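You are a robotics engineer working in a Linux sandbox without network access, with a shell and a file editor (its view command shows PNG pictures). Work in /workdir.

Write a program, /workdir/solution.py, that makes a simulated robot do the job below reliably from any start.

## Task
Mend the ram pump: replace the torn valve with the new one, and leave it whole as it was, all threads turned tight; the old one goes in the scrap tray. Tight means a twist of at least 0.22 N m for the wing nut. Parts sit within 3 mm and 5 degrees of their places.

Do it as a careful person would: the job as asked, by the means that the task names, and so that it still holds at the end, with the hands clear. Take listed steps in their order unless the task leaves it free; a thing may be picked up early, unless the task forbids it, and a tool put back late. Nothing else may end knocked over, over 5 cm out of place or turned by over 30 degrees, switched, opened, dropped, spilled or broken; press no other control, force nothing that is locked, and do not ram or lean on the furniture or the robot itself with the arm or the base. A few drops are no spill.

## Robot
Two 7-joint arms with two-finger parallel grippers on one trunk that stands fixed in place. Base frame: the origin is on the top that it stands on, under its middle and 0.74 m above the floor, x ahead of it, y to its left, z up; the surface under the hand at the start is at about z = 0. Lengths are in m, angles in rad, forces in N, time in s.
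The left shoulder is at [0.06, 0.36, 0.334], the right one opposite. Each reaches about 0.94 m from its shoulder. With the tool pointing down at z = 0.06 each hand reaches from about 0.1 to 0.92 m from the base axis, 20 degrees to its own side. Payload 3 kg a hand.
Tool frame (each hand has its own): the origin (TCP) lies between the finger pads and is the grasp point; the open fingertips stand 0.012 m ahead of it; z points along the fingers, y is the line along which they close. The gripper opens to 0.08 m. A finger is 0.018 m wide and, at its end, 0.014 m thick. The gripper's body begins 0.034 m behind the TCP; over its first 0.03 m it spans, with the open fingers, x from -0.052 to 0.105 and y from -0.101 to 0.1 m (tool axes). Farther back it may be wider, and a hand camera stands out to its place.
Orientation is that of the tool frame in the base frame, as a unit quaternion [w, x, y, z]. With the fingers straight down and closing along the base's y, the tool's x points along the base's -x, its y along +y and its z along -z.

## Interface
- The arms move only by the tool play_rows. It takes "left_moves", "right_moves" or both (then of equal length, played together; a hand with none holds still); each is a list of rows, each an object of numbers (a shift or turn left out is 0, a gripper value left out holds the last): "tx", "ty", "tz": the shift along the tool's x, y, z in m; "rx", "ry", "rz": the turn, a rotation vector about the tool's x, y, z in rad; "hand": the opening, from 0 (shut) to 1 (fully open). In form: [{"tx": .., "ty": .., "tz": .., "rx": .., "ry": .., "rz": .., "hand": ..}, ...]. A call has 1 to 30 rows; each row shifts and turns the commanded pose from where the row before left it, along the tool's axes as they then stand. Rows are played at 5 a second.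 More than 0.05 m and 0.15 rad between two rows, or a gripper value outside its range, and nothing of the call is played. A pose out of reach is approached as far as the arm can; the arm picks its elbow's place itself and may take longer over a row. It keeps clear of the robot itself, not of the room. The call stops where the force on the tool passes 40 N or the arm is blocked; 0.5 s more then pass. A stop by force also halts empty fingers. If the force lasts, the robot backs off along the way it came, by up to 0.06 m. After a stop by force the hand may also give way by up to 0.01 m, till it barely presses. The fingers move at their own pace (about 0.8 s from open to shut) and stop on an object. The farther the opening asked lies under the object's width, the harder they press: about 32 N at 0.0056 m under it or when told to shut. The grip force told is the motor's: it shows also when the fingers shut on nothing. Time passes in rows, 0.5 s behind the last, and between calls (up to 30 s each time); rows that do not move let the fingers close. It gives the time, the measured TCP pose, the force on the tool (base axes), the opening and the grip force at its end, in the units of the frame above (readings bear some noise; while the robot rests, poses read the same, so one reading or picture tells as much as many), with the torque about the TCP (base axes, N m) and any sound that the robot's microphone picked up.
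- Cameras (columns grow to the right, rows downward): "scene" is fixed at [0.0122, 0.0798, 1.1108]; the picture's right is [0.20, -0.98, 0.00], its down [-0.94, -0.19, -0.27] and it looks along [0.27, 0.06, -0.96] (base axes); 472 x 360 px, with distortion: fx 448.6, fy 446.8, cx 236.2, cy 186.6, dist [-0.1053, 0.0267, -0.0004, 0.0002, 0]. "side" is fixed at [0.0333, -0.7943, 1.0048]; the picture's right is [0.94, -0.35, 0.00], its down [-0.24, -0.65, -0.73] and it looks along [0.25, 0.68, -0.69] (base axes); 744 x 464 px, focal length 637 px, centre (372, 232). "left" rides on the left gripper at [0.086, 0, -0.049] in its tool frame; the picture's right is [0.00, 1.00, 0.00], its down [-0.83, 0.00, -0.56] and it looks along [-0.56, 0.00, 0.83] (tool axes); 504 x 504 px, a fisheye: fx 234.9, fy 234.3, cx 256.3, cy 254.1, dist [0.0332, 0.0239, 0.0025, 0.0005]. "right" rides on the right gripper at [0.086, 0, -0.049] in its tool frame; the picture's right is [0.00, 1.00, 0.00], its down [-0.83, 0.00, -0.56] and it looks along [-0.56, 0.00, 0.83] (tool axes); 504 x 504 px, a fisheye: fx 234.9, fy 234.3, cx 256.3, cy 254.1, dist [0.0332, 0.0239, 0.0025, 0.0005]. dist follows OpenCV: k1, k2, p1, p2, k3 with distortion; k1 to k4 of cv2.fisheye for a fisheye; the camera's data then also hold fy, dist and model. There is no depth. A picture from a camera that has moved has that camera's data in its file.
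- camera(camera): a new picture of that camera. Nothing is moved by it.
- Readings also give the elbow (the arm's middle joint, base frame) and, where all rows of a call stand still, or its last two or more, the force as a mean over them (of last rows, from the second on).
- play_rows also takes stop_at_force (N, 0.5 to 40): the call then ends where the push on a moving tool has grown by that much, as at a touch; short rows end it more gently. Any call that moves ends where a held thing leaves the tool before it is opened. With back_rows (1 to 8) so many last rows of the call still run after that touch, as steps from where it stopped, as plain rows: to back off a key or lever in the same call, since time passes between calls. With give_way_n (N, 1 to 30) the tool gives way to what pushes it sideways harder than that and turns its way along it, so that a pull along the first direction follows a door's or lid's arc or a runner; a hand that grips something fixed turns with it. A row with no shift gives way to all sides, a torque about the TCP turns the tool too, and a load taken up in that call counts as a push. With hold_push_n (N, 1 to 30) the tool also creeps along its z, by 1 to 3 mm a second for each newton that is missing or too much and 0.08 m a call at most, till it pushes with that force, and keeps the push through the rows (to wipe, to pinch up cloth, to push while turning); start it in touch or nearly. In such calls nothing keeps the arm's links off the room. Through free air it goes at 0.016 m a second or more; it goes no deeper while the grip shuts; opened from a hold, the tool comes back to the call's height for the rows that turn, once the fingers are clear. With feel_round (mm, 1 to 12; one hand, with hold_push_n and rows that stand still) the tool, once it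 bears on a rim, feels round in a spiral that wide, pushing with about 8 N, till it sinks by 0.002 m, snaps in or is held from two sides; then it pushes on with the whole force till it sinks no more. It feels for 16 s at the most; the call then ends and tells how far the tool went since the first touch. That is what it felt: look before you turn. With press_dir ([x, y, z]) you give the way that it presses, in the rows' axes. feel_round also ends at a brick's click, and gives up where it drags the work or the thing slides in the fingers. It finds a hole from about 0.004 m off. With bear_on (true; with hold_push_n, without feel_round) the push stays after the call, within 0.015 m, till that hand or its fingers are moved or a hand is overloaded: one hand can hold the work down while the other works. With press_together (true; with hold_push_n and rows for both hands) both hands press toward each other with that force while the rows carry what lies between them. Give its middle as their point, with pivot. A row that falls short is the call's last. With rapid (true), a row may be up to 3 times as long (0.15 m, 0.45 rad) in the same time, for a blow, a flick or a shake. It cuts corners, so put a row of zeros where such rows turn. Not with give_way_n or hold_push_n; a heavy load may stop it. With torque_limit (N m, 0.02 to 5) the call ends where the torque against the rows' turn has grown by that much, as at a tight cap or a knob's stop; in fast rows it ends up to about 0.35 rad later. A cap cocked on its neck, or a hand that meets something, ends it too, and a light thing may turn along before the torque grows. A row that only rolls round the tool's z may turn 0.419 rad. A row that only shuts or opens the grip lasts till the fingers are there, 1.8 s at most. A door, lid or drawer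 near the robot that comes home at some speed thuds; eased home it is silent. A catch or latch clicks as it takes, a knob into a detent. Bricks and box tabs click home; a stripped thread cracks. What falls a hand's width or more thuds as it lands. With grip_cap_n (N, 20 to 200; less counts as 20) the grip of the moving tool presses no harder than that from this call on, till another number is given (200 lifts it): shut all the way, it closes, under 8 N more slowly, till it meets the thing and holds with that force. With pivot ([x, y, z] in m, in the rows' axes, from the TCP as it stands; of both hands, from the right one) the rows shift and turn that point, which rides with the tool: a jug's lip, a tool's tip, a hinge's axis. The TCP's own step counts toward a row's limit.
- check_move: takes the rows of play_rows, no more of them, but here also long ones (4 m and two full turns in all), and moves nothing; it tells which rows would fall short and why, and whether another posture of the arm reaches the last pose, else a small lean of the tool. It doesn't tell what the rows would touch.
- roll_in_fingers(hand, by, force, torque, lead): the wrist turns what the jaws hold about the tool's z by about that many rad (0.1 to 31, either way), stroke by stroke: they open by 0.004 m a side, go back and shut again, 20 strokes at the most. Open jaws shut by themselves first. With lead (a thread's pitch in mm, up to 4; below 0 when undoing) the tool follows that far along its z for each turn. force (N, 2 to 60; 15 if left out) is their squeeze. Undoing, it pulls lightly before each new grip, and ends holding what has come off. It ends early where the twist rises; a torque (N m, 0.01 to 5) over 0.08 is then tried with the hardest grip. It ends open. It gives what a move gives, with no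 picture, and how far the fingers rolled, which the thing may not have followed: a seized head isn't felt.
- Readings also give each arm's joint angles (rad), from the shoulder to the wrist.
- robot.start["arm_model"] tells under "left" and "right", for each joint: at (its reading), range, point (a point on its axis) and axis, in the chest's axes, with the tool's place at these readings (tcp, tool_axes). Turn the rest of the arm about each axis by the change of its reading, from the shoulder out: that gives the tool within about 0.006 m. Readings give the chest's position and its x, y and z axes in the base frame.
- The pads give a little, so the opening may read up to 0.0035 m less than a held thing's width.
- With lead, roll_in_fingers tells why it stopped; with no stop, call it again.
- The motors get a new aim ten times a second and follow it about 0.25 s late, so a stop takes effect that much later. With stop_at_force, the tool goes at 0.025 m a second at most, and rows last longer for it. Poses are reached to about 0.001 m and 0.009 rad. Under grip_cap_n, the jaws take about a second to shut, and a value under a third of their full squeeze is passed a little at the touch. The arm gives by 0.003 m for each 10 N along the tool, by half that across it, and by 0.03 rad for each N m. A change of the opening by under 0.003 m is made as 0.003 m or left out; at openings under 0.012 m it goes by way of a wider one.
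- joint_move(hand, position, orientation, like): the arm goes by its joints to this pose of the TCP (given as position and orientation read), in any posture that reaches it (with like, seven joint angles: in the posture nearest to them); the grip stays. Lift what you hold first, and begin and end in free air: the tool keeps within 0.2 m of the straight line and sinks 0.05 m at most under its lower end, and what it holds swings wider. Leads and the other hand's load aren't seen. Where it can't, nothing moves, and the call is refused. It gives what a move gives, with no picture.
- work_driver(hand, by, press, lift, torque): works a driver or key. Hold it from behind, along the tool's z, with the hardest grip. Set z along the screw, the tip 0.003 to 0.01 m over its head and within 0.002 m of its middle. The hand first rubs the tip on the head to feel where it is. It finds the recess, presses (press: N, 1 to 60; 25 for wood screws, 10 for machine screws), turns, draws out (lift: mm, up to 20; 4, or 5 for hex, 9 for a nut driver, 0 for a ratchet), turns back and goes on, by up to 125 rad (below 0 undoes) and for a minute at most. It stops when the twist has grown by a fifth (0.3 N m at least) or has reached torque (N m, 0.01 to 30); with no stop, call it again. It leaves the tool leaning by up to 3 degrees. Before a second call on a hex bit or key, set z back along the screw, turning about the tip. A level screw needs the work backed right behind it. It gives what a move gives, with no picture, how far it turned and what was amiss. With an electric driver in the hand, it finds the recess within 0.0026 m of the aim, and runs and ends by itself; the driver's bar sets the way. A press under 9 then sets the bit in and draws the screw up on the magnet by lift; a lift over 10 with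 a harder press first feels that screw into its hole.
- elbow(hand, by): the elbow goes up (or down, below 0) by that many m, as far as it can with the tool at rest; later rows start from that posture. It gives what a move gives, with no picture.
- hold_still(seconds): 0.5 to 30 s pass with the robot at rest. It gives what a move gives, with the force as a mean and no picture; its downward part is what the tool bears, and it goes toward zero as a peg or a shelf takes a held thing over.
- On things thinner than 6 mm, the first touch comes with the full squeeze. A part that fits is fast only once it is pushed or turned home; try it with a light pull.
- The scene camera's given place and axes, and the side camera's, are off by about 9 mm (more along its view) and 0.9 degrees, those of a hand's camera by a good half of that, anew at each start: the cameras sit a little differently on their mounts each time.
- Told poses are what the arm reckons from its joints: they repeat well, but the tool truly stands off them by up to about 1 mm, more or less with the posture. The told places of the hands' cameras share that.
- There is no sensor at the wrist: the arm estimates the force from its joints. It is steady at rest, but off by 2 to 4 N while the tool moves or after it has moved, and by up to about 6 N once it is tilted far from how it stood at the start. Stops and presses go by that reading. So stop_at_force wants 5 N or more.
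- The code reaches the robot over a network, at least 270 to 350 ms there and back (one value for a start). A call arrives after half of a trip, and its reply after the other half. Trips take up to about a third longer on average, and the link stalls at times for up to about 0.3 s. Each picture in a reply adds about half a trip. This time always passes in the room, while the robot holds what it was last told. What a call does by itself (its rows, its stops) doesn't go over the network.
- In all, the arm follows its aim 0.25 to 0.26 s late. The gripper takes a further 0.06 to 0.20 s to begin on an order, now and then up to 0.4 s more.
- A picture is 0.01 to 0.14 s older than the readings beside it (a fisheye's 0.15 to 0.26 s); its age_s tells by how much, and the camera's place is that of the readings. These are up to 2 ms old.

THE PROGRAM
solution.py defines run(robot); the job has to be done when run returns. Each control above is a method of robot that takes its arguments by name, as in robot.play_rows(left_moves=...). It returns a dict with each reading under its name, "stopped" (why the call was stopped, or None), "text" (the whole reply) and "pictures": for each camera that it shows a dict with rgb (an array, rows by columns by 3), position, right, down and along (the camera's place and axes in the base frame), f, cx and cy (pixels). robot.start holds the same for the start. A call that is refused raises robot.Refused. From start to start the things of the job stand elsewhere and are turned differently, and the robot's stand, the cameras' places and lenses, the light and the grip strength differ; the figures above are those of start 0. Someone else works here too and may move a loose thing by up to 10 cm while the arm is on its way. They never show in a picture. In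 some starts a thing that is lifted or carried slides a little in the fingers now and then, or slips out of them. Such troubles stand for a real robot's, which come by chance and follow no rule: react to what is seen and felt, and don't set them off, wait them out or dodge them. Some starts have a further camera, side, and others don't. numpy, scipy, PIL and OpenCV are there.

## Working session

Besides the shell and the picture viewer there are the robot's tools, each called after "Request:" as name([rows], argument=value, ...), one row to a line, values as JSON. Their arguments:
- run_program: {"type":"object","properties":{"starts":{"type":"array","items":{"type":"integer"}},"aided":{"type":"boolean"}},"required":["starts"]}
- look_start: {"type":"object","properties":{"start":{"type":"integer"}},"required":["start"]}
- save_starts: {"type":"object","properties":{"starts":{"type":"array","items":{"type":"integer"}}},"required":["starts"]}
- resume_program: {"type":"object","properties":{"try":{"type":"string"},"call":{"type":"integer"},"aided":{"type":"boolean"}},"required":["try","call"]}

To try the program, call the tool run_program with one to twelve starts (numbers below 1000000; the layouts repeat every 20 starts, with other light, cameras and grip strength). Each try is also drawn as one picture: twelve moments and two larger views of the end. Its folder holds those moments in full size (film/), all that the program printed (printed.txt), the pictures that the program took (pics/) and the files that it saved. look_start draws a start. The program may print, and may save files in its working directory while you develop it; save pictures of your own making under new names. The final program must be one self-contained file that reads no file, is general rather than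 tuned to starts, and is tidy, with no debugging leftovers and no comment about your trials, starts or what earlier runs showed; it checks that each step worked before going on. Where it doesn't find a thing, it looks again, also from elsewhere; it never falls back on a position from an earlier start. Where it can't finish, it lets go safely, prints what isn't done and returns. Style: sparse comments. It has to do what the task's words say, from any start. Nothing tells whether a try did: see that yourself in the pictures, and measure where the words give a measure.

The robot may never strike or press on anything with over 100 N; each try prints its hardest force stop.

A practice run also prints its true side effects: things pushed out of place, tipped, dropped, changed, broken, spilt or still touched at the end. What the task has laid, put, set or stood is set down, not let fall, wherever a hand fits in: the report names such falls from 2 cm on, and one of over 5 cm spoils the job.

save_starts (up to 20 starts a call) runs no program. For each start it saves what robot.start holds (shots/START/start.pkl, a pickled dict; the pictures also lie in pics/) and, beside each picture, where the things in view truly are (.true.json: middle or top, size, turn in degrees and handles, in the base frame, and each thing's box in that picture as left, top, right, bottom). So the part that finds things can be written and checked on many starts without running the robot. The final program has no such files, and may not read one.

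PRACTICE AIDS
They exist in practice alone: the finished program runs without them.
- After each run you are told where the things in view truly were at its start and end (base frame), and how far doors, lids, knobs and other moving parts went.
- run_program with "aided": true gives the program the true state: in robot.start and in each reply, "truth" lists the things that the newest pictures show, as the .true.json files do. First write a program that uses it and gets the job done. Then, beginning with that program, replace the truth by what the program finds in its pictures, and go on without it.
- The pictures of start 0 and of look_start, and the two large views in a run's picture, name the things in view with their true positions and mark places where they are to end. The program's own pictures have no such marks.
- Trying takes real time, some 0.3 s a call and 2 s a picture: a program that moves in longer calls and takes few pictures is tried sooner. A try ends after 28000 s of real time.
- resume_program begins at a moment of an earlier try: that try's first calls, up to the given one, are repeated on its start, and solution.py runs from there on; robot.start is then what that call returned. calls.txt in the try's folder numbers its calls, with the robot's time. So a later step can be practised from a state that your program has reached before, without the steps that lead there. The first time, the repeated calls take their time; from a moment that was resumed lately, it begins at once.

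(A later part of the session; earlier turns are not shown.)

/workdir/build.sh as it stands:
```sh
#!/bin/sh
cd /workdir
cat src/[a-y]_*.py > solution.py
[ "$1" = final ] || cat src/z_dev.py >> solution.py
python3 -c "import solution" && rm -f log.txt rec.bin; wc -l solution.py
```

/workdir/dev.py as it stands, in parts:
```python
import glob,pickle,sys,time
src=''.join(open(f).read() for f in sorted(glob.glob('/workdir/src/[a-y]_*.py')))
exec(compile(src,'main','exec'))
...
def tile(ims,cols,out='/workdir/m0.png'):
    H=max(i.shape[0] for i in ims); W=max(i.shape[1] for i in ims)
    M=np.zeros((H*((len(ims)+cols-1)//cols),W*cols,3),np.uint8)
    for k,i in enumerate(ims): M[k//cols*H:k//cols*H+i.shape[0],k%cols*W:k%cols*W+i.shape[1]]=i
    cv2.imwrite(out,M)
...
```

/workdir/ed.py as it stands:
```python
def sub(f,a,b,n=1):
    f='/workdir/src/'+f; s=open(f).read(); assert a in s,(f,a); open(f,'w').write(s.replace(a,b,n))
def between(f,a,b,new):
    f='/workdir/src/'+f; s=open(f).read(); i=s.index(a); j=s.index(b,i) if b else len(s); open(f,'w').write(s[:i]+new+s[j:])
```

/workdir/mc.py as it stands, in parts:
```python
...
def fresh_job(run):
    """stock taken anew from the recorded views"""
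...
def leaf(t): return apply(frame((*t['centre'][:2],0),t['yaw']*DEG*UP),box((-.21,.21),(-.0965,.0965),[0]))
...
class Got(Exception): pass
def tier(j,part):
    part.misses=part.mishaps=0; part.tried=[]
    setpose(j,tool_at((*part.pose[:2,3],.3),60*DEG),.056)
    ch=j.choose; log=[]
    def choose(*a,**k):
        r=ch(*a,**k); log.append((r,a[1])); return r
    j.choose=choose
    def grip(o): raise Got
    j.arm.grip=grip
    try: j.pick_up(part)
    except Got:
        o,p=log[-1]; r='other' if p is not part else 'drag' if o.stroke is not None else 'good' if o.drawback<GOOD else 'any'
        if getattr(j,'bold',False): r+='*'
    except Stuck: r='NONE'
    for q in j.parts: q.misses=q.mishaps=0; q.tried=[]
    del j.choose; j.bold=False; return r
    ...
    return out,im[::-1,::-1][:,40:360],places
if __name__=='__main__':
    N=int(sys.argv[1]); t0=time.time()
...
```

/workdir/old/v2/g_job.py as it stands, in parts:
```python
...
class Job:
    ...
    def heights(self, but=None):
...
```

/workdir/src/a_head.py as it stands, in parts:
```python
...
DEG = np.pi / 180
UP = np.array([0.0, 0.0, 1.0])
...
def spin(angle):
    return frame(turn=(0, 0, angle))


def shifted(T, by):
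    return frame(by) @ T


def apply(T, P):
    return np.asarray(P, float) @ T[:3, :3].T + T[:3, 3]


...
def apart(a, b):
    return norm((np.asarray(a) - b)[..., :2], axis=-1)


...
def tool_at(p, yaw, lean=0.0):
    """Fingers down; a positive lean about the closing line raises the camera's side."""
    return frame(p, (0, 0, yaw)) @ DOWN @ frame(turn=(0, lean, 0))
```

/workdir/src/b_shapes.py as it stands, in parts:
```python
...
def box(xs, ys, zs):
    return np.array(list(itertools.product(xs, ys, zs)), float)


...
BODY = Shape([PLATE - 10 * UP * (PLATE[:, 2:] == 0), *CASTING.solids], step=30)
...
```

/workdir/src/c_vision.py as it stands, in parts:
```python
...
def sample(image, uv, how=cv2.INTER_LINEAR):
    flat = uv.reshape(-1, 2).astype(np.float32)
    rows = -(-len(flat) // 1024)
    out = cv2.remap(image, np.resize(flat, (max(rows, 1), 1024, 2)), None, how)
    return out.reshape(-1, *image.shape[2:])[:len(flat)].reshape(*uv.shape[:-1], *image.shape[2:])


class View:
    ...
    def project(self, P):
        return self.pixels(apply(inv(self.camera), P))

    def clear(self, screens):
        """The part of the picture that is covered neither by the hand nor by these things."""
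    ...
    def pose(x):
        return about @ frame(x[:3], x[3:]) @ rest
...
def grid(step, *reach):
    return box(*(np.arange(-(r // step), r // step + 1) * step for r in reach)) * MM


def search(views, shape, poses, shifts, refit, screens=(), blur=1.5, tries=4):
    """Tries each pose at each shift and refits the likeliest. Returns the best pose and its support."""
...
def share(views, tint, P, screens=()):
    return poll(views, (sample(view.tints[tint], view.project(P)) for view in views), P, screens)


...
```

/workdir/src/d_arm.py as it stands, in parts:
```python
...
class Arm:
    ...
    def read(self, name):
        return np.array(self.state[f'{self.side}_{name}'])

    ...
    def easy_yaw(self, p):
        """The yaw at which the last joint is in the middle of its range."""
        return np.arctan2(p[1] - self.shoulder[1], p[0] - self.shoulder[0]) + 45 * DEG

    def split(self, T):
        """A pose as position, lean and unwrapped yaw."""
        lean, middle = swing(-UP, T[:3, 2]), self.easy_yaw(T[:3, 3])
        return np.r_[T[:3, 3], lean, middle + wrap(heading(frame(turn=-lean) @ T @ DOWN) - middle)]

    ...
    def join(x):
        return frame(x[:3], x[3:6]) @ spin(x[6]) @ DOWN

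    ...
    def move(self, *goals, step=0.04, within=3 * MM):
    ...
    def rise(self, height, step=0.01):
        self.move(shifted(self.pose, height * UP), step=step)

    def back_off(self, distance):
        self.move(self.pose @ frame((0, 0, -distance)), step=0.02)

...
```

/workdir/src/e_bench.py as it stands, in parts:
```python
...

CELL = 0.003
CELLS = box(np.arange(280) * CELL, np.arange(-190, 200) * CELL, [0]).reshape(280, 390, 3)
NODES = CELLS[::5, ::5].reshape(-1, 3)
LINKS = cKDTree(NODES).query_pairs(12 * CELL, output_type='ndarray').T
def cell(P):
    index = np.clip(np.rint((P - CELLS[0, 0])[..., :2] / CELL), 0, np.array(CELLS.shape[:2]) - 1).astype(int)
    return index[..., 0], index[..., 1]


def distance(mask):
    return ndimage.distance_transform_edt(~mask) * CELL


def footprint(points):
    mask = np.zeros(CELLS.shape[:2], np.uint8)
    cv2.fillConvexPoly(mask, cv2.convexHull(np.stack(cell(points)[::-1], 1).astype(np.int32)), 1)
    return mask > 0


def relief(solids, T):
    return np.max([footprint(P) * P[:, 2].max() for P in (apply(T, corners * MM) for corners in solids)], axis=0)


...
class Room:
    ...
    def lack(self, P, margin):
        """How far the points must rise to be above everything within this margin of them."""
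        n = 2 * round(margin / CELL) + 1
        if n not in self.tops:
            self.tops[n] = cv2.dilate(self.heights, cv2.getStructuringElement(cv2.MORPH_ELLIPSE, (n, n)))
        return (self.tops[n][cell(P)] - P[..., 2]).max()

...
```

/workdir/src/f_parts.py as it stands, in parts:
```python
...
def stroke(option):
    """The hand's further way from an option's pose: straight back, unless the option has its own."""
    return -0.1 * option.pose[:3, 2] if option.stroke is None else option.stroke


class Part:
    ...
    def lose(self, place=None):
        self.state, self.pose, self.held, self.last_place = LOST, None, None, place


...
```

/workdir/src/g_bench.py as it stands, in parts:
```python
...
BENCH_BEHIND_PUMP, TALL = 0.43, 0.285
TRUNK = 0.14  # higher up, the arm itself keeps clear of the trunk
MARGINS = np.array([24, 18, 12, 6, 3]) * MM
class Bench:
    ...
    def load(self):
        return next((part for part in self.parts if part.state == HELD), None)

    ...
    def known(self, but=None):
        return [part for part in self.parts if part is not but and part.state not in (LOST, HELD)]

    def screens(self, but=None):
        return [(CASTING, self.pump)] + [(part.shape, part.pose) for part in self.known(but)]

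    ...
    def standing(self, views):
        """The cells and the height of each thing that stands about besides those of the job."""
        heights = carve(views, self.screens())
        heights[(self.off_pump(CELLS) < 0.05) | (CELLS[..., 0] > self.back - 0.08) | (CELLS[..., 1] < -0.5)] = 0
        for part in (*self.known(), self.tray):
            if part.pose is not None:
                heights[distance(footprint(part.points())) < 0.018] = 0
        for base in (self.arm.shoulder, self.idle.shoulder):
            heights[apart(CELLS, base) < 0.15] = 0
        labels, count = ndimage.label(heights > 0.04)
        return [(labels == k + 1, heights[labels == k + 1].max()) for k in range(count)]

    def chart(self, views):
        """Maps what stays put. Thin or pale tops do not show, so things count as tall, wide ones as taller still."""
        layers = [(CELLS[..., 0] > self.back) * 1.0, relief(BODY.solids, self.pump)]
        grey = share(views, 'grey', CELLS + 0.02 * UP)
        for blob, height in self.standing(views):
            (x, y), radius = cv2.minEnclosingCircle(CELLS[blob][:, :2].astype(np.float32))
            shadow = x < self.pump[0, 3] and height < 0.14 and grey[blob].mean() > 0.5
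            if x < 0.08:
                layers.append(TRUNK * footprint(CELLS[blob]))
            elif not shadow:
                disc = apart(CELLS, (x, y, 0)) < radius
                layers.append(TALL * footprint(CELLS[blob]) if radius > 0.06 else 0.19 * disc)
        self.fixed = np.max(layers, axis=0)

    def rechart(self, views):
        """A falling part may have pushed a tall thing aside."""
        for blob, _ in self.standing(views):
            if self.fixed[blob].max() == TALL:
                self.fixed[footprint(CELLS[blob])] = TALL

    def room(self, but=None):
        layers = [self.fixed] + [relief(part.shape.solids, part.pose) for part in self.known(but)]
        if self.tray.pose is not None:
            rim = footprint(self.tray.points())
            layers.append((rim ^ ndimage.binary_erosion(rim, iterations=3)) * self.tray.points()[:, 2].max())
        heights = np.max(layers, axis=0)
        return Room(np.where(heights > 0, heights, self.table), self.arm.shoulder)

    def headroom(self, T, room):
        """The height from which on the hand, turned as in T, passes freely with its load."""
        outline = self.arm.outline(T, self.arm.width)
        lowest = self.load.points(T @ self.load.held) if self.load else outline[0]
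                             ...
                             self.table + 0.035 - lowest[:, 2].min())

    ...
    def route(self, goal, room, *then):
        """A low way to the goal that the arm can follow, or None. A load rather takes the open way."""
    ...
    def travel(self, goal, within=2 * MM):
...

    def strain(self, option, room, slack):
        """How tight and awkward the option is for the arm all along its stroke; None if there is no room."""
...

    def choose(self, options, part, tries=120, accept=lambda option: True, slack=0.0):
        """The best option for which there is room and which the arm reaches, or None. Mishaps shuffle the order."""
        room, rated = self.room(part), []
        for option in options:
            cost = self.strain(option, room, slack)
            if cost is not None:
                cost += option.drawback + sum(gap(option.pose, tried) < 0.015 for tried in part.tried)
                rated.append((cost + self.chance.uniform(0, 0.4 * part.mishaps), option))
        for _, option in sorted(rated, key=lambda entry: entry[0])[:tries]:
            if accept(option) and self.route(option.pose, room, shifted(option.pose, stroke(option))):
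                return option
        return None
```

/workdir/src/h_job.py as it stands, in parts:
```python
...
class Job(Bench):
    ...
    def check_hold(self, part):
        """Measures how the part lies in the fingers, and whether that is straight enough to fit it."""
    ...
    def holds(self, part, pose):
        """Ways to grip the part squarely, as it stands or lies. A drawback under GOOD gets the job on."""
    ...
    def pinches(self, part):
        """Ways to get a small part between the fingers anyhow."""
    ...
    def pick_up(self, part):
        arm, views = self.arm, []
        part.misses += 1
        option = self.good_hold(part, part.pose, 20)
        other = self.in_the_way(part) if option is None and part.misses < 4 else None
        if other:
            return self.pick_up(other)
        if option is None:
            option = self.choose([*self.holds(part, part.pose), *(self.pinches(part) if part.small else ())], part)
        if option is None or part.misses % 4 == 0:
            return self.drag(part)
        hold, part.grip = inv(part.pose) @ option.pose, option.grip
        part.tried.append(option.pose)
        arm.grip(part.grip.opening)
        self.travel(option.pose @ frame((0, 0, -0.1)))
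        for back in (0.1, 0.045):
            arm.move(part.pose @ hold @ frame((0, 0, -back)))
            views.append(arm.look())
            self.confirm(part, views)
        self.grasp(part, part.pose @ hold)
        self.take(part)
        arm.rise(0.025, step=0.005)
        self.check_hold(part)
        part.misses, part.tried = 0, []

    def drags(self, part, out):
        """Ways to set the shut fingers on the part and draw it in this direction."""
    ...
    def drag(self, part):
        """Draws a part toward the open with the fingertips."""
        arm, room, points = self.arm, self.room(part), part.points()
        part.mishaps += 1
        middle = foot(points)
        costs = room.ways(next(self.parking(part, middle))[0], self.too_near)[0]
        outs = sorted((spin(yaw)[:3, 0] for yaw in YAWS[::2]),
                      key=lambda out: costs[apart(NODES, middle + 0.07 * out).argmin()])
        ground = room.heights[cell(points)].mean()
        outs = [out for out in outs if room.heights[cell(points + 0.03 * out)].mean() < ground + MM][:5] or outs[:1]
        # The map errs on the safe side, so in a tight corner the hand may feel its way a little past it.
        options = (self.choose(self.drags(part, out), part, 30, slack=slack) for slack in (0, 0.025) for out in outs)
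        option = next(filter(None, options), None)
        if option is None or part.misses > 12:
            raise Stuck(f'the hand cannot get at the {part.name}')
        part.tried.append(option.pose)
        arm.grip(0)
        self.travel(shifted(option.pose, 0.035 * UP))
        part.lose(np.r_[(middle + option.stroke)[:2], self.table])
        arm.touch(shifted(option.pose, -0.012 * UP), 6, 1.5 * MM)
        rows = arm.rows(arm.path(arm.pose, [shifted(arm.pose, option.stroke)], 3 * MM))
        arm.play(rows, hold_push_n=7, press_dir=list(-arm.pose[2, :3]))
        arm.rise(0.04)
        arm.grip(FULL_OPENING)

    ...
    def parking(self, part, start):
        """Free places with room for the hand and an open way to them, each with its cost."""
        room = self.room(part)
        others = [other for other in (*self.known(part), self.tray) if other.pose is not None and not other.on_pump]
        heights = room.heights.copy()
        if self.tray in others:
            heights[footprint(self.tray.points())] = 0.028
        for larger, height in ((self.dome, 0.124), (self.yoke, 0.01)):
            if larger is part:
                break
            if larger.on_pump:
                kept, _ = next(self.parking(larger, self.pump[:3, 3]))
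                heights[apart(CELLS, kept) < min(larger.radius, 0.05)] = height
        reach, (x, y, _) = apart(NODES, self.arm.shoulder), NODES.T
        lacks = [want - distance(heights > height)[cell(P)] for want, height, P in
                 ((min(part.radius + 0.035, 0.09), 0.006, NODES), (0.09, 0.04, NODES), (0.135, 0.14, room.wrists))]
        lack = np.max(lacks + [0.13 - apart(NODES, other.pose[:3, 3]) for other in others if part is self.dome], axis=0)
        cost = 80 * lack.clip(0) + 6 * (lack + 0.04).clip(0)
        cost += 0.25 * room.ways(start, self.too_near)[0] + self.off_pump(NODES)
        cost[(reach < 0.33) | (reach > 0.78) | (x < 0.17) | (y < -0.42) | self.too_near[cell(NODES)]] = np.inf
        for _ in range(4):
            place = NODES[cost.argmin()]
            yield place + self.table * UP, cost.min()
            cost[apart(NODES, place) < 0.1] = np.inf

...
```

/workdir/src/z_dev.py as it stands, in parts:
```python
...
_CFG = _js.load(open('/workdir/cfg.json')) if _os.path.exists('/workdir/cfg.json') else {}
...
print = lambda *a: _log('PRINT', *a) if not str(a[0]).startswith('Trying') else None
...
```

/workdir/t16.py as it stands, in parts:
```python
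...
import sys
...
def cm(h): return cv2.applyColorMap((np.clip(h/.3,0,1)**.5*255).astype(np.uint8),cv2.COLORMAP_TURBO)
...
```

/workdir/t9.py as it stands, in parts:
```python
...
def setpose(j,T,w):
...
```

```bash
cd /workdir && grep -n "class Room" -l src/*.py; grep -n "def chart\|def choose\|def pick_up\|def parking" src/*.py; cat > e70.py <<'EOF'
from ed import *
import glob
def anysub(a,b):
    fs=[f.split('/')[-1] for f in glob.glob('/workdir/src/[a-y]_*.py') if a in open(f).read()]; assert len(fs)==1,(a,fs); sub(fs[0],a,b)
if __name__=='__main__':
    anysub('''def relief(solids, T):''','''def boxed(mask):
    """The least rectangle round the cells, with some to spare."""
    middle, size, angle = cv2.minAreaRect(CELLS[mask][:, :2].astype(np.float32))
    return footprint(np.c_[cv2.boxPoints((middle, [side + 2 * SPARE for side in size], angle)), np.zeros(4)])


def disc(radius):
    return cv2.getStructuringElement(cv2.MORPH_ELLIPSE, (2 * round(radius / CELL) + 1,) * 2)


def relief(solids, T):''')
    anysub('''CELL = 0.003
''','''CELL = 0.003
SPARE = 0.015  # by about so much a map errs on the safe side
''')
    anysub('''        n = 2 * round(margin / CELL) + 1
        if n not in self.tops:
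            self.tops[n] = cv2.dilate(self.heights, cv2.getStructuringElement(cv2.MORPH_ELLIPSE, (n, n)))
''','''        n = round(margin / CELL)
        if n not in self.tops:
            self.tops[n] = cv2.dilate(self.heights, disc(margin))
''')
    anysub('''        """The cells and the height of each thing that stands about besides those of the job."""''','''        """The cells of each thing that stands about besides those of the job."""''')
    anysub('''        return [(labels == k + 1, heights[labels == k + 1].max()) for k in range(count)]''','''        return [labels == k + 1 for k in range(count)]''')
    anysub('''        layers = [(CELLS[..., 0] > self.back) * 1.0, relief(BODY.solids, self.pump)]
        grey = share(views, 'grey', CELLS + 0.02 * UP)
        for blob, height in self.standing(views):
            (x, y), radius = cv2.minEnclosingCircle(CELLS[blob][:, :2].astype(np.float32))
            shadow = x < self.pump[0, 3] and height < 0.14 and grey[blob].mean() > 0.5
            if x < 0.08:
                layers.append(TRUNK * footprint(CELLS[blob]))
            elif not shadow:
                disc = apart(CELLS, (x, y, 0)) < radius
                layers.append(TALL * footprint(CELLS[blob]) if radius > 0.06 else 0.19 * disc)
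''','''        layers = [(CELLS[..., 0] > self.back) * 1.0]
        grey = share(views, 'grey', CELLS + 0.02 * UP)
        for blob in self.standing(views):
            (x, y), radius = cv2.minEnclosingCircle(CELLS[blob][:, :2].astype(np.float32))
            shadow = x < self.pump[0, 3] and grey[blob].mean() > 0.5
            if x < TRUNK_FRONT or shadow:
                layers.append(TRUNK * footprint(CELLS[blob]) * (CELLS[..., 0] < TRUNK_FRONT))
            else:
                layers.append(TALL * boxed(blob) if radius > 0.06 else 0.19 * (apart(CELLS, (x, y, 0)) < radius))
''')
    anysub('''TRUNK = 0.14  #''','''TRUNK_FRONT, TRUNK = 0.07, 0.14  #''')
    anysub('''        for blob, _ in self.standing(views):''','''        for blob in self.standing(views):''')
    anysub('''    def room(self, but=None):
        layers = [self.fixed] + [relief(part.shape.solids, part.pose) for part in self.known(but)]
''','''    def room(self, but=None, trim=0.0):
        layers = [cv2.erode(self.fixed, disc(trim)), relief(BODY.solids, self.pump)]
        layers += [relief(part.shape.solids, part.pose) for part in self.known(but)]
''')
    anysub('''accept=lambda option: True, slack=0.0):''','''accept=lambda option: True, trim=0.0, slack=0.0):''')
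    anysub('''        room, rated = self.room(part), []
        for option in options:
            cost = self.strain(option, room, slack)''','''        room, trimmed, rated = self.room(part), self.room(part, trim), []
        for option in options:
            cost = self.strain(option, trimmed, slack)''')
    anysub('''self.route(option.pose, room, shifted(option.pose, stroke(option))):''','''self.route(shifted(option.pose, stroke(option)), room, option.pose):''')
    anysub('''            option = self.choose([*self.holds(part, part.pose), *(self.pinches(part) if part.small else ())], part)
''','''            options = [*self.holds(part, part.pose), *(self.pinches(part) if part.small else ())]
            option = self.choose(options, part) or self.choose(options, part, trim=SPARE)
''')
    anysub('''        arm.rise(0.025, step=0.005)
        self.check_hold(part)
''','''        arm.rise(0.025, step=0.005)
        self.check_hold(part)
        if self.headroom(arm.pose, self.room()) > 2 * TALL:
            arm.back_off(0.1)
''')
    anysub('''        options = (self.choose(self.drags(part, out), part, 30, slack=slack) for slack in (0, 0.025) for out in outs)
''','''        options = (self.choose(self.drags(part, out), part, 30, trim=trim, slack=slack)
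                   for trim, slack in ((0, 0), (SPARE, 0.025)) for out in outs)
''')
    anysub('''        self.travel(shifted(option.pose, 0.035 * UP))
        part.lose''','''        self.travel(shifted(option.pose, option.stroke + 0.035 * UP))
        arm.move(shifted(option.pose, 0.035 * UP), step=0.015)
        part.lose''')
    anysub('''        cost = 80 * lack.clip(0) + 6 * (lack + 0.04).clip(0)
''','''        cost = 80 * lack.clip(0) + 6 * (lack + 0.04).clip(0)
        # A part that rolls or is pushed a little way should still be within reach.
        cost += 10 * np.maximum(0.13 + part.radius - distance(heights >= TALL)[cell(NODES)], reach - 0.68).clip(0)
''')
EOF
python e70.py && ./build.sh && python - <<'EOF'
s=open('/workdir/mc.py').read()
s=s.replace("setpose(j,tool_at((*part.pose[:2,3],.3),60*DEG),.056)","p=part.pose[:3,3]; setpose(j,tool_at((min(p[0],j.back-.14),p[1],.3),j.arm.easy_yaw(p)+120*DEG),.056)")
s=s.replace("log.append((r,a[1])); return r","log.append((r,a[1])); j.bold=k.get('trim'); return r")
open('/workdir/mc.py','w').write(s)
EOF
timeout 575 python mc.py 6
```

```text
src/e_bench.py
src/g_bench.py:229:    def chart(self, views):
src/g_bench.py:317:    def choose(self, options, part, tries=120, accept=lambda option: True, slack=0.0):
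src/h_job.py:141:    def pick_up(self, part):
src/h_job.py:229:    def parking(self, part, start):
1779 solution.py
new valve {'good': 96, 'any': 6, 'other': 10, 'NONE': 1, 'any*': 4, 'drag*': 3}
air dome {'good': 118, 'any': 2}
yoke {'good': 91, 'any': 29}
wing nut {'good': 178, 'any': 59, 'good*': 1, 'any*': 1, 'other': 1}
leaning parks []
110 s
```

View /workdir/m0.png

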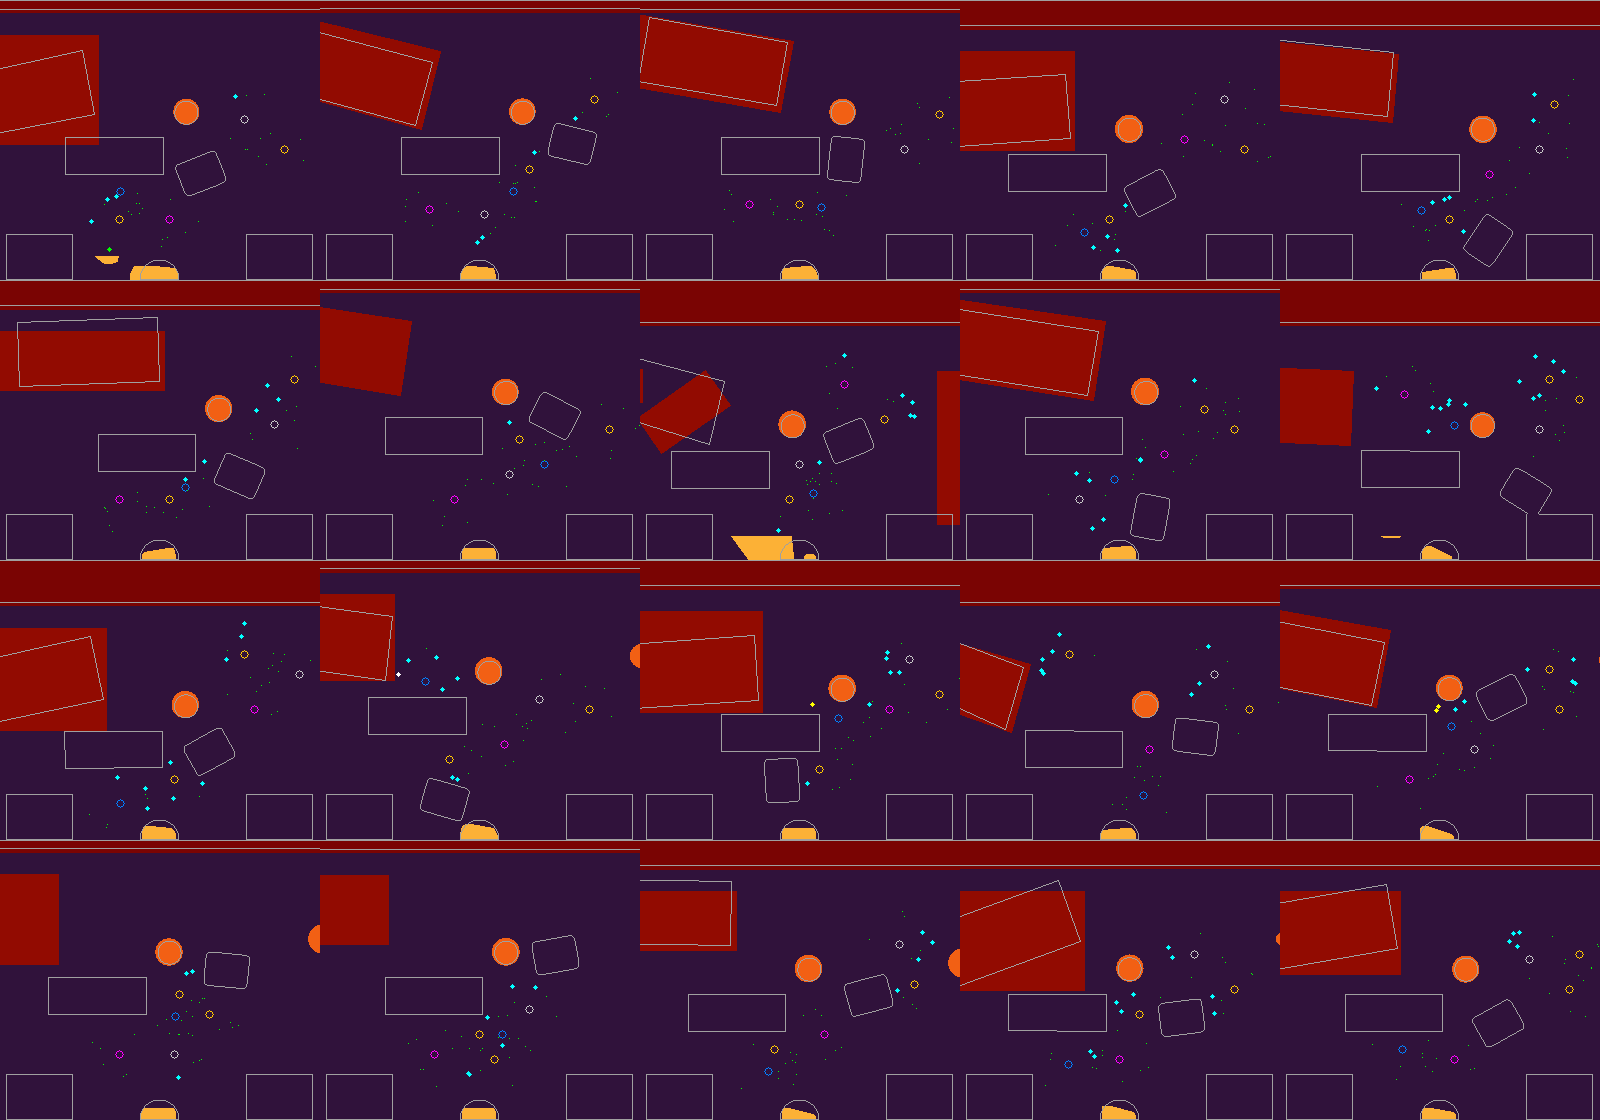

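```bash
cd /workdir && cat > e71.py <<'EOF'
from e70 import *
between('e_bench.py','def boxed(mask):','def disc(','''def boxed(mask):
    """A rectangle round the cells, square to their longest edge that faces the robot."""
    P = CELLS[mask]
    hull = ConvexHull(P[:, :2])
    ends, normals = P[hull.simplices], hull.equations[:, :2]
    T = spin(np.arctan2(*normals[(apart(ends[:, 0], ends[:, 1]) * normals[:, 0]).argmin(), ::-1]))
    Q = apply(inv(T), P)
    return footprint(apply(T, box(*zip(Q.min(0) - SPARE, Q.max(0) + SPARE))))


''')
EOF
python e71.py; ./build.sh; cat > t65.py <<'EOF'
from mc import *
def f(run):
    try: j,V,T=fresh_job(run)
    except Exception as e: print(run,e); return None
    if 'leaflet' not in T: return None
    L=leaf(T['leaflet']); right=L[np.argsort(L[:,1])[:2]]; front=right[right[:,0].argmin()]; top=right.mean(0)
    m=(j.fixed==TALL)&(CELLS[...,1]>0); real=footprint(L)
    over=(distance(real)*m*(CELLS[...,1]<front[1]+.15)*(CELLS[...,0]<top[0])).max()
    im=cm(j.room().heights); im[real&~ndimage.binary_erosion(real)]=255
    return run,[distance(m)[cell(p)]*1e3 for p in (front,top)]+[over*1e3],im[::-1,::-1][:200,:200]
if __name__=='__main__':
    runs=[d.split('/')[1] for d in sorted(glob.glob('runs/04[5789]_start*')+glob.glob('runs/054_*'))]
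    with Pool(2) as p: res=[r for r in p.map(f,runs,1) if r]
    A=np.array([r[1] for r in res]); print(len(A),np.percentile(A,[50,80,90,100],axis=0))
    for r,a,_ in res:
        if max(a[:2])>10 or a[2]>45: print(r,np.array(a))
    tile([r[2] for r in res],8)
EOF
timeout 570 python t65.py
```

```text
1783 solution.py
40 [[ 0.  0. 22.]
 [ 3.  0. 25.]
 [ 9.  0. 26.]
 [60. 39. 66.]]
045_start173 [15.  0. 21.]
047_start207 [60.  0. 66.]
049_start233 [21.  0. 35.]
054_start333 [44. 39.  9.]
```

View /workdir/m0.png

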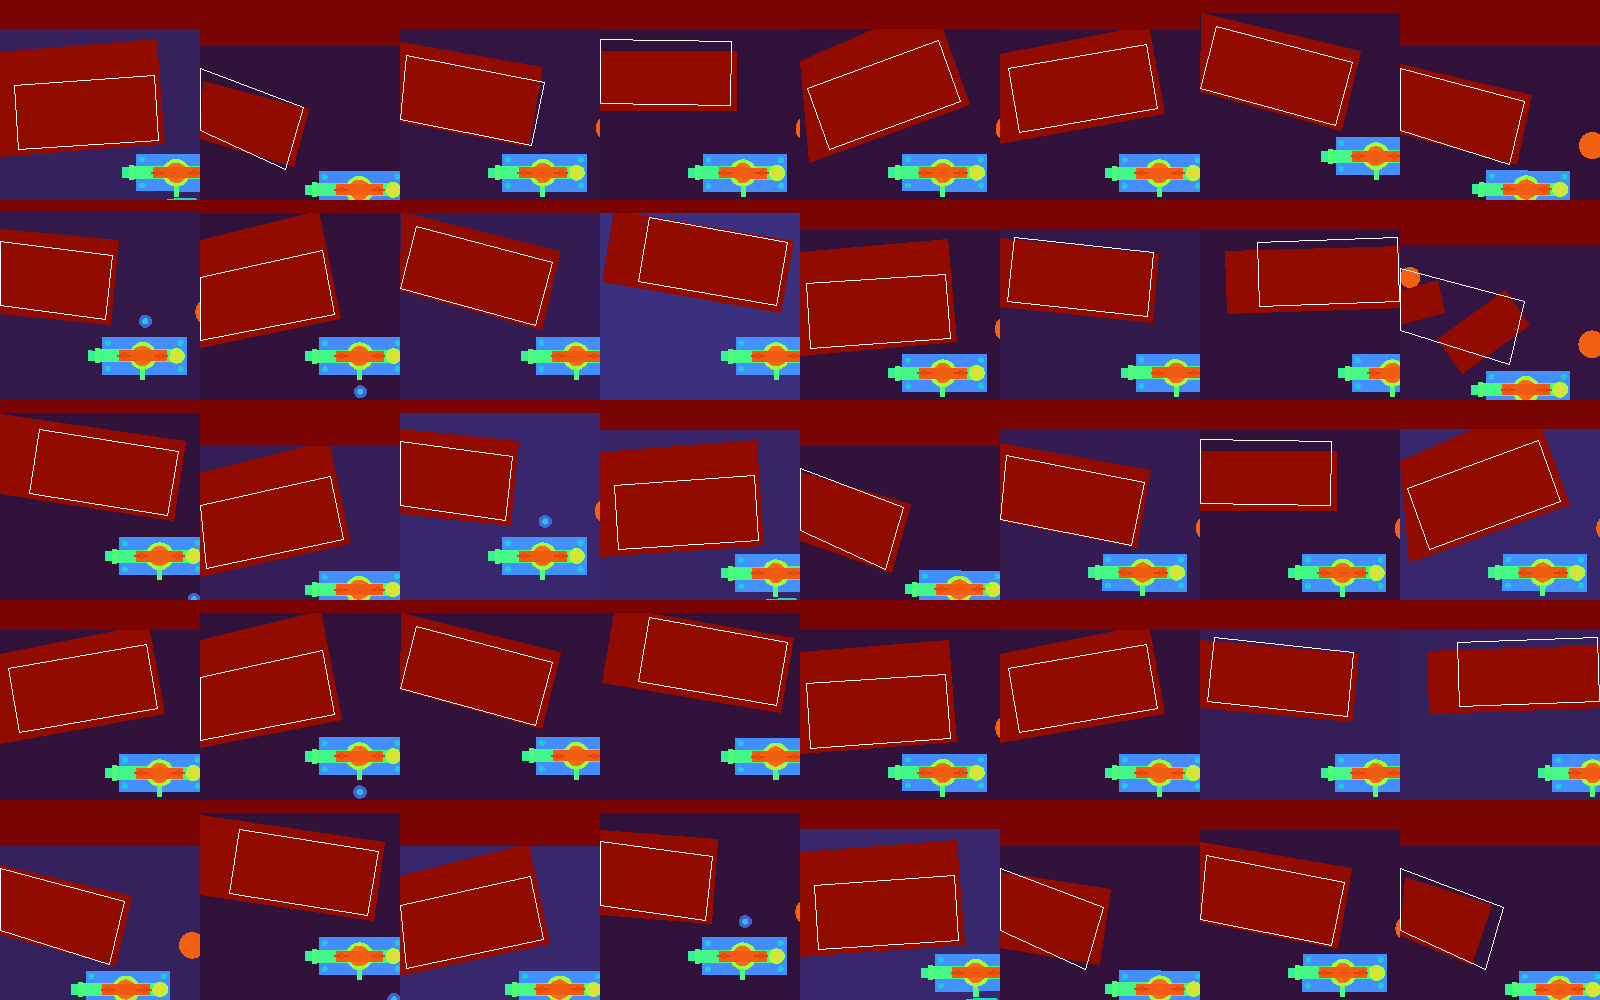

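```bash
cd /workdir && cat > t67.py <<'EOF'
from mc import *
ims=[]
for run in ('054_start333','047_start207'):
    j,V,T=fresh_job(run); L=leaf(T['leaflet']); right=L[np.argsort(L[:,1])[:2]]; P=right.mean(0)+[-.02,.03,.03]
    rows=[]
    for k,view in enumerate(V):
        labels = ndimage.label(cv2.erode(view.tints['wood'], np.ones((7, 7))))[0]
        wide = (labels > 0) & (np.bincount(labels.ravel())[labels] > 1000)
        wood = cv2.dilate(wide.astype(np.float32), np.ones((5, 5))) * view.clear(j.screens())
        Q=P+grid(10,40,20,20); rows.append(((sample(wood,view.project(Q))>.5).mean()*view.tool[2,3]/.37,k,wood))
    print([(k,round(s,2)) for s,k,_ in rows if s>0])
    for s,k,wood in sorted(rows,key=lambda r:-r[0])[:2]:
        v=V[k]; u=np.clip(v.project(P).astype(int)-100,0,304); im=np.ascontiguousarray(v.rgb[...,::-1]); im2=im.copy(); im2[wood>.5]=im2[wood>.5]//2+np.array([0,100,0],np.uint8)
        ims+=[cv2.resize(i[u[1]:u[1]+200,u[0]:u[0]+200],None,fx=1.6,fy=1.6) for i in (im,im2)]
tile(ims,4)
EOF
python t67.py
```

```text
[(0, np.float64(0.34)), (1, np.float64(0.67)), (2, np.float64(0.44)), (3, np.float64(0.37)), (4, np.float64(0.74)), (5, np.float64(0.37)), (6, np.float64(0.44)), (7, np.float64(0.01)), (8, np.float64(0.15))]
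[(0, np.float64(0.46)), (1, np.float64(0.33)), (2, np.float64(0.57)), (3, np.float64(0.65)), (4, np.float64(0.06)), (5, np.float64(0.09)), (6, np.float64(0.28)), (8, np.float64(0.12)), (9, np.float64(0.02)), (15, np.float64(0.0))]
```

View /workdir/m0.png

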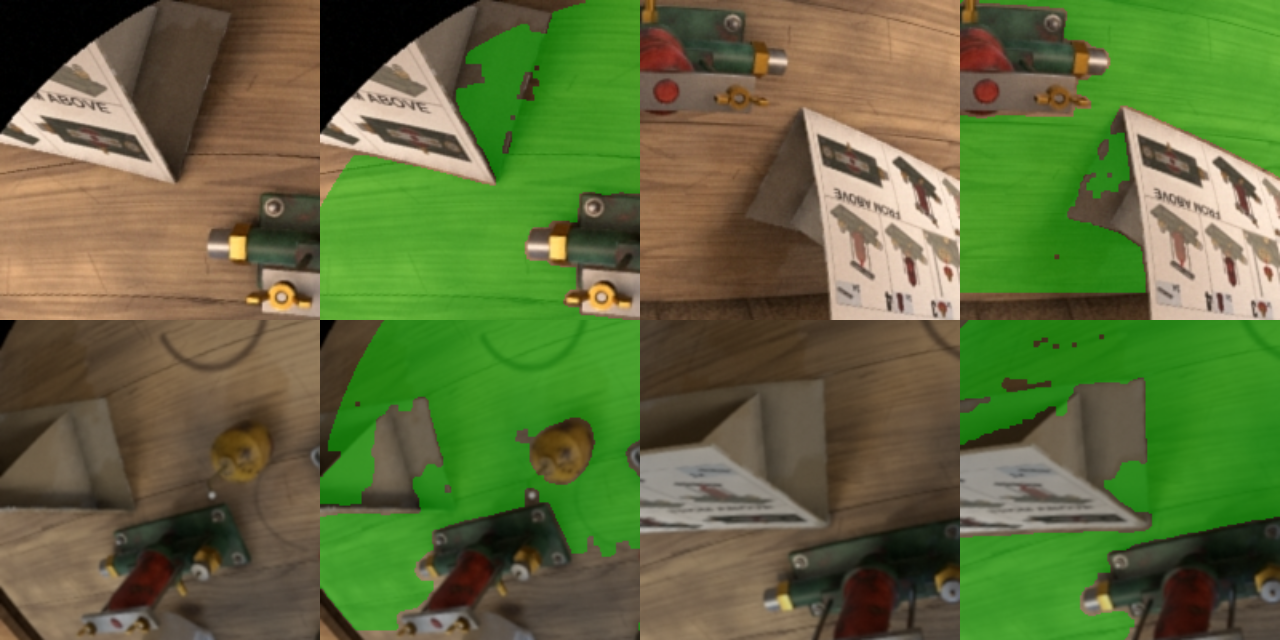

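```bash
cd /workdir && cp then.py then_old.py && cat > then.py <<'EOF'
self.tight=False
self.nuts[1].lose(np.array([*_CFG['at'],self.table]))
EOF
n=$(ls runs/054_start326/state_* | sed 's/.*_//;s/.pkl//' | sort -n | tail -1); echo "{\"troubles\":20,\"last\":40,\"state\":\"/workdir/runs/054_start326/state_$n.pkl\",\"then\":\"/workdir/then.py\",\"at\":[0.36,-0.12]}" > cfg.json; cat cfg.json; ./build.sh; tail -2 runs/053_start326/calls.txt runs/053_start333/calls.txt 2>/dev/null || (tail -n2 runs/053_start326/calls.txt; tail -n2 runs/053_start333/calls.txt)
```

```text
{"troubles":20,"last":40,"state":"/workdir/runs/054_start326/state_1106.pkl","then":"/workdir/then.py","at":[0.36,-0.12]}
1783 solution.py
853 1241.3 s check_move
854 1242.9 s play_rows
781 1125.3 s check_move
782 1127.2 s play_rows
```

Request:
resume_program(try="053_start326", call=854, aided=true)

```text
start 326: the program ran to its end; ended at 1463 s after 210 calls; force stops 0; side effects: none; picture: runs/055_start326/film.png
truly, at the start (base frame, m): new valve middle [0.285, -0.195, 0.011], turned -20.0 degrees; air dome middle [0.37, 0.12, 0.132], turned -90.0 degrees; yoke bar middle [0.37, 0.12, 0.187], turned -90.0 degrees; wing nut middle [0.37, 0.175, 0.202], turned -90.0 degrees; wing nut middle [0.37, 0.065, 0.202], turned -90.0 degrees; ram scrap top [0.431, -0.223, 0.004], turned -118.0 degrees; tin oiler middle [0.5, -0.08, 0.088], turned -86.0 degrees; leaflet middle [0.641, 0.446, 0.133], turned -100.0 degrees
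truly, at the end (base frame, m): new valve middle [0.37, 0.12, 0.081], turned -42.0 degrees; air dome middle [0.37, 0.12, 0.132], turned -89.0 degrees; yoke bar middle [0.37, 0.12, 0.187], turned -90.0 degrees; wing nut middle [0.569, -0.286, 0.011], turned -143.0 degrees; wing nut middle [0.37, 0.065, 0.203], turned 99.0 degrees; torn valve middle [0.43, -0.224, 0.015], turned -40.0 degrees; ram scrap top [0.431, -0.223, 0.004], turned -118.0 degrees; scrap tray middle [0.431, -0.223, 0.014], turned -118.0 degrees; tin oiler middle [0.5, -0.08, 0.088], turned -86.0 degrees
```

```bash
cd /workdir && cut -c1-230 runs/055_start326/log.txt | head -90
```

```text
   0    0  J [ -16  -37   69  229   25  114 -308]
1106    0  J [ -16  -37   69  229   25  114 -308]
1106    0  > hunt wing nut
1122 1262   locate False q0.05 at (360.5 -137.8 8.2 y-90 t91.8) TRUE-est [90.  36.8  3.2] tilt 0/92
1125 1274   !! UNWIND [ 42 -56  12 228   6 141  51] None
1157 1312   locate False q0.25 at (478.6 -109.1 9.1 y134 t89.2) TRUE-est [-46.2   0.9   1.8] tilt 0/89
1173 1336   locate True q0.54 at (440.8 -100.7 0.4 y150 t0.1) TRUE-est [-0.8 -0.3  0.1] tilt 0/0
1173 1336  hunt (440.9 -100.7 -0.2 y150 t0.0) astray TRUE-est [-0.9 -0.3  0.7] tilt 0/0
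1173 1336  J [  96    0  -36  253    0   60 -287]
1173 1336  > pick_up wing nut
1174 1336   choose [ 440.9 -100.7   15.7   12.   -20.8    0.    30. ] open 45 db 3.2
1180 1354   confirm wing nut q0.54 TRUE-est [-1.5 -0.4  0.7] tilt 0/0
1183 1357   confirm wing nut q0.52 TRUE-est [-1.  -0.5  0.7] tilt 0/0
1184 1362   . {'stop_at_force': 8} z15.8 F [1.8, -0.3, -0.7] Mz 0.09 w 0.0456 
1189 1367   close_on w15.1 g35 F[ 0.3  1.5 -0.8]
1192 1370   check_hold held(6.3 0.0 14.6 lean -23.6 -0.3) q0.22 alt 0.28 held(8.9 0.0 28.3 lean -48.5 -0.5) CROOKED w15.1 TRUE-est [-0.8  0.  -0.1] tilt 0/0
1192 1370  J [118  59 -69 261 -70 -48  84]
1192 1370  > fit wing nut
1192 1370   > park wing nut
1193 1370    choose [ 568.8 -285.7   14.8    0.     0.    -0.    90.4] open 56 db 0.0
1195 1370    choose [ 569.9 -283.7   16.7   13.    -7.5    0.    60. ] open 45 db 1.8
1202 1384    check_hold held(7.6 0.0 17.4 lean -44.6 -0.3) q0.28 alt 0.51 held(7.8 0.2 17.6 lean -44.6 -0.2) CROOKED w15.1 TRUE-est [-1.9 -3.5  4.1] tilt 9/30
1203 1387    . {'stop_at_force': 6} z25.7 F [1.7, 1.5, -1.0] Mz 0.1 w 0.0151 
1204 1391    . {'stop_at_force': 6} z16.8 F [2.5, 1.4, -0.3] Mz 0.06 w 0.0151 stopped in row 12 TOUCH
1208 1394    !! TROUBLE in confirm : the wing nut is not where it should be | q0.23 tool (563.4 -294.4 64.6 y-120 t165.0) w 0.0451 [   4   68   -9  183 -258  -56  159]
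1208 1394  > recover 
1210 1398  J [ -14   58   14  186 -285  -57  182]
1210 1398  > hunt wing nut
1214 1398   locate False q0.00 at (569.3 -286.1 -0.2 y0 t0.0) TRUE-est [-0.3  0.1  0.7] tilt 0/0
1221 1398   !! TROUBLE in hunt : the arm finds no way | q0.00 tool (556.7 -303.6 102.3 y-120 t164.5) w 0.0451 [ -14   58   14  186 -285  -57  182]
1221 1398  > recover 
1223 1404  J [ -14   58   14  186 -285  -57  182]
1223 1404  > hunt wing nut
1226 1404   !! TROUBLE in hunt : the arm finds no way | q0.00 tool (556.7 -303.5 102.2 y-120 t164.5) w 0.0451 [ -14   58   14  186 -285  -57  182]
1226 1404  > recover 
1228 1407  J [ -15   55   14  189 -284  -57  181]
1228 1407  > hunt wing nut
1231 1407   !! TROUBLE in hunt : the arm finds no way | q0.00 tool (553.5 -305.8 113.5 y-120 t164.3) w 0.0451 [ -15   55   14  189 -284  -57  181]
1231 1407  > recover 
1233 1411  J [ -16   51   14  192 -283  -57  180]
1233 1411  > hunt wing nut
1236 1411   !! TROUBLE in hunt : the arm finds no way | q0.00 tool (550.4 -308.4 124.8 y-120 t163.8) w 0.0451 [ -16   51   14  192 -283  -57  180]
1236 1411  > recover 
1238 1414  J [ -17   48   14  194 -282  -57  179]
1238 1414  > hunt wing nut
1241 1414   !! TROUBLE in hunt : the arm finds no way | q0.00 tool (547.3 -310.6 133.2 y-120 t163.5) w 0.0451 [ -17   48   14  194 -282  -57  179]
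1241 1414  > recover 
1243 1417  J [ -17   45   14  196 -281  -57  179]
1243 1417  > hunt wing nut
1246 1417   !! TROUBLE in hunt : the arm finds no way | q0.00 tool (544.9 -312.7 141.9 y-120 t163.1) w 0.0451 [ -17   45   14  196 -281  -57  179]
1246 1417  > recover 
1248 1421  J [ -22   42   19  197 -285  -57  182]
1248 1421  > hunt wing nut
1251 1421   !! TROUBLE in hunt : the arm finds no way | q0.00 tool (540.7 -315.3 152.4 y-120 t162.8) w 0.0451 [ -22   42   19  197 -285  -57  182]
1251 1421  > recover 
1253 1424  J [ -24   38   20  200 -284  -57  180]
1253 1424  > hunt wing nut
1256 1424   !! TROUBLE in hunt : the arm finds no way | q0.00 tool (536.6 -317.5 163.7 y-120 t162.1) w 0.0451 [ -24   38   20  200 -284  -57  180]
1256 1424  > recover 
1258 1427  J [ -25   36   20  202 -283  -57  178]
1258 1427  > hunt wing nut
1261 1427   !! TROUBLE in hunt : the arm finds no way | q0.00 tool (533.9 -319.3 169.6 y-120 t161.8) w 0.0451 [ -25   36   20  202 -283  -57  178]
1261 1427  > recover 
1263 1430  J [ -25   34   20  203 -282  -57  178]
1263 1430  > hunt wing nut
1266 1430   !! TROUBLE in hunt : the arm finds no way | q0.00 tool (531.8 -320.7 175.3 y-120 t161.6) w 0.0451 [ -25   34   20  203 -282  -57  178]
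1266 1430  > recover 
1268 1434  J [ -31   32   27  205 -285  -57  180]
1268 1434  > hunt wing nut
1271 1434   !! TROUBLE in hunt : the arm finds no way | q0.00 tool (528.4 -322.2 182.9 y-120 t161.3) w 0.0451 [ -31   32   27  205 -285  -57  180]
1271 1434  > recover 
1273 1437  J [ -32   30   27  206 -284  -57  179]
1273 1437  > hunt wing nut
1276 1437   !! TROUBLE in hunt : the arm finds no way | q0.00 tool (526.1 -323.1 188.1 y-120 t161.0) w 0.0451 [ -32   30   27  206 -284  -57  179]
1276 1437  > recover 
1278 1440  J [ -33   27   27  208 -282  -57  178]
1278 1440  > hunt wing nut
1281 1440   !! TROUBLE in hunt : the arm finds no way | q0.00 tool (523.0 -325.5 195.6 y-120 t160.5) w 0.0451 [ -33   27   27  208 -282  -57  178]
1281 1440  > recover 
1283 1443  J [ -41   25   36  210 -285  -57  180]
1283 1443  > hunt wing nut
1286 1443   !! TROUBLE in hunt : the arm finds no way | q0.00 tool (518.9 -327.3 203.4 y-120 t160.1) w 0.0451 [ -41   25   36  210 -285  -57  180]
1286 1443  > recover 
1288 1446  J [ -42   23   36  211 -284  -57  179]
1288 1446  > hunt wing nut
1291 1446   !! TROUBLE in hunt : the arm finds no way | q0.00 tool (516.7 -328.0 208.7 y-120 t159.7) w 0.0451 [ -42   23   36  211 -284  -57  179]
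1291 1446  > recover 
1293 1449  J [ -44   20   36  212 -282  -57  177]
1293 1449  > hunt wing nut
1296 1449   !! TROUBLE in hunt : the arm finds no way | q0.00 tool (513.7 -330.3 215.8 y-120 t159.4) w 0.0451 [ -44   20   36  212 -282  -57  177]
```

```bash
cd /workdir && python - <<'EOF'
import glob,re,pickle,numpy as np
d=pickle.load(open('shots/0/start.pkl','rb')); m=d['arm_model']['right']
for k in m: print(k,np.round(m[k],3).tolist())
n=0;A=[]
for f in sorted(glob.glob('runs/0[2345]*_start*/log.txt')):
    if '055' in f: continue
    hits=[]
    for l in open(f):
        g=re.search(r' J \[([-\d ]+)\]',l) or re.search(r'TROUBLE.*\[([-\d ]+)\]',l)
        if g:
            q=np.array(g.group(1).split(),int); n+=1; A.append(q)
            if q[5]<12 or abs(q[4])>190: hits.append(l.split()[0]+':%d,%d'%(q[4],q[5]))
    if hits: print(f.split('/')[1],' '.join(hits[:10]),'|',open(f).read().strip().split('\n')[-2][10:70])
print(n,np.percentile(A,[0,1,50,99,100],axis=0))
EOF
```

```text
at [0.52, -0.303, 0.182, 2.057, 0.055, 1.384, 0.684]
range [[-2.862, 2.862], [-1.728, 1.728], [-2.862, 2.862], [0.105, 3.037], [-2.862, 2.862], [-0.576, 3.124], [-3.648, 2.077]]
point [[0.06, -0.36, 0.0], [0.06, -0.36, 0.0], [-0.022, -0.407, 0.302], [0.038, -0.355, 0.326], [0.34, -0.104, 0.335], [0.34, -0.104, 0.335], [0.408, -0.048, 0.228]]
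axis [[0.0, 0.0, 1.0], [-0.496, 0.868, 0.0], [-0.259, -0.148, 0.954], [-0.638, 0.768, -0.054], [0.762, 0.62, -0.186], [-0.631, 0.776, 0.0], [-0.0, -0.0, -1.0]]Traceback (most recent call last):
  File "<stdin>", line 3, in <module>
    return _wrapfunc(a, 'round', decimals=decimals, out=out)
    return _wrapit(obj, method, *args, **kwds)
    result = getattr(arr, method)(*args, **kwds)
numpy._core._exceptions._UFuncOutputCastingError: Cannot cast ufunc 'multiply' output from dtype('float64') to dtype('bool') with casting rule 'same_kind'
```

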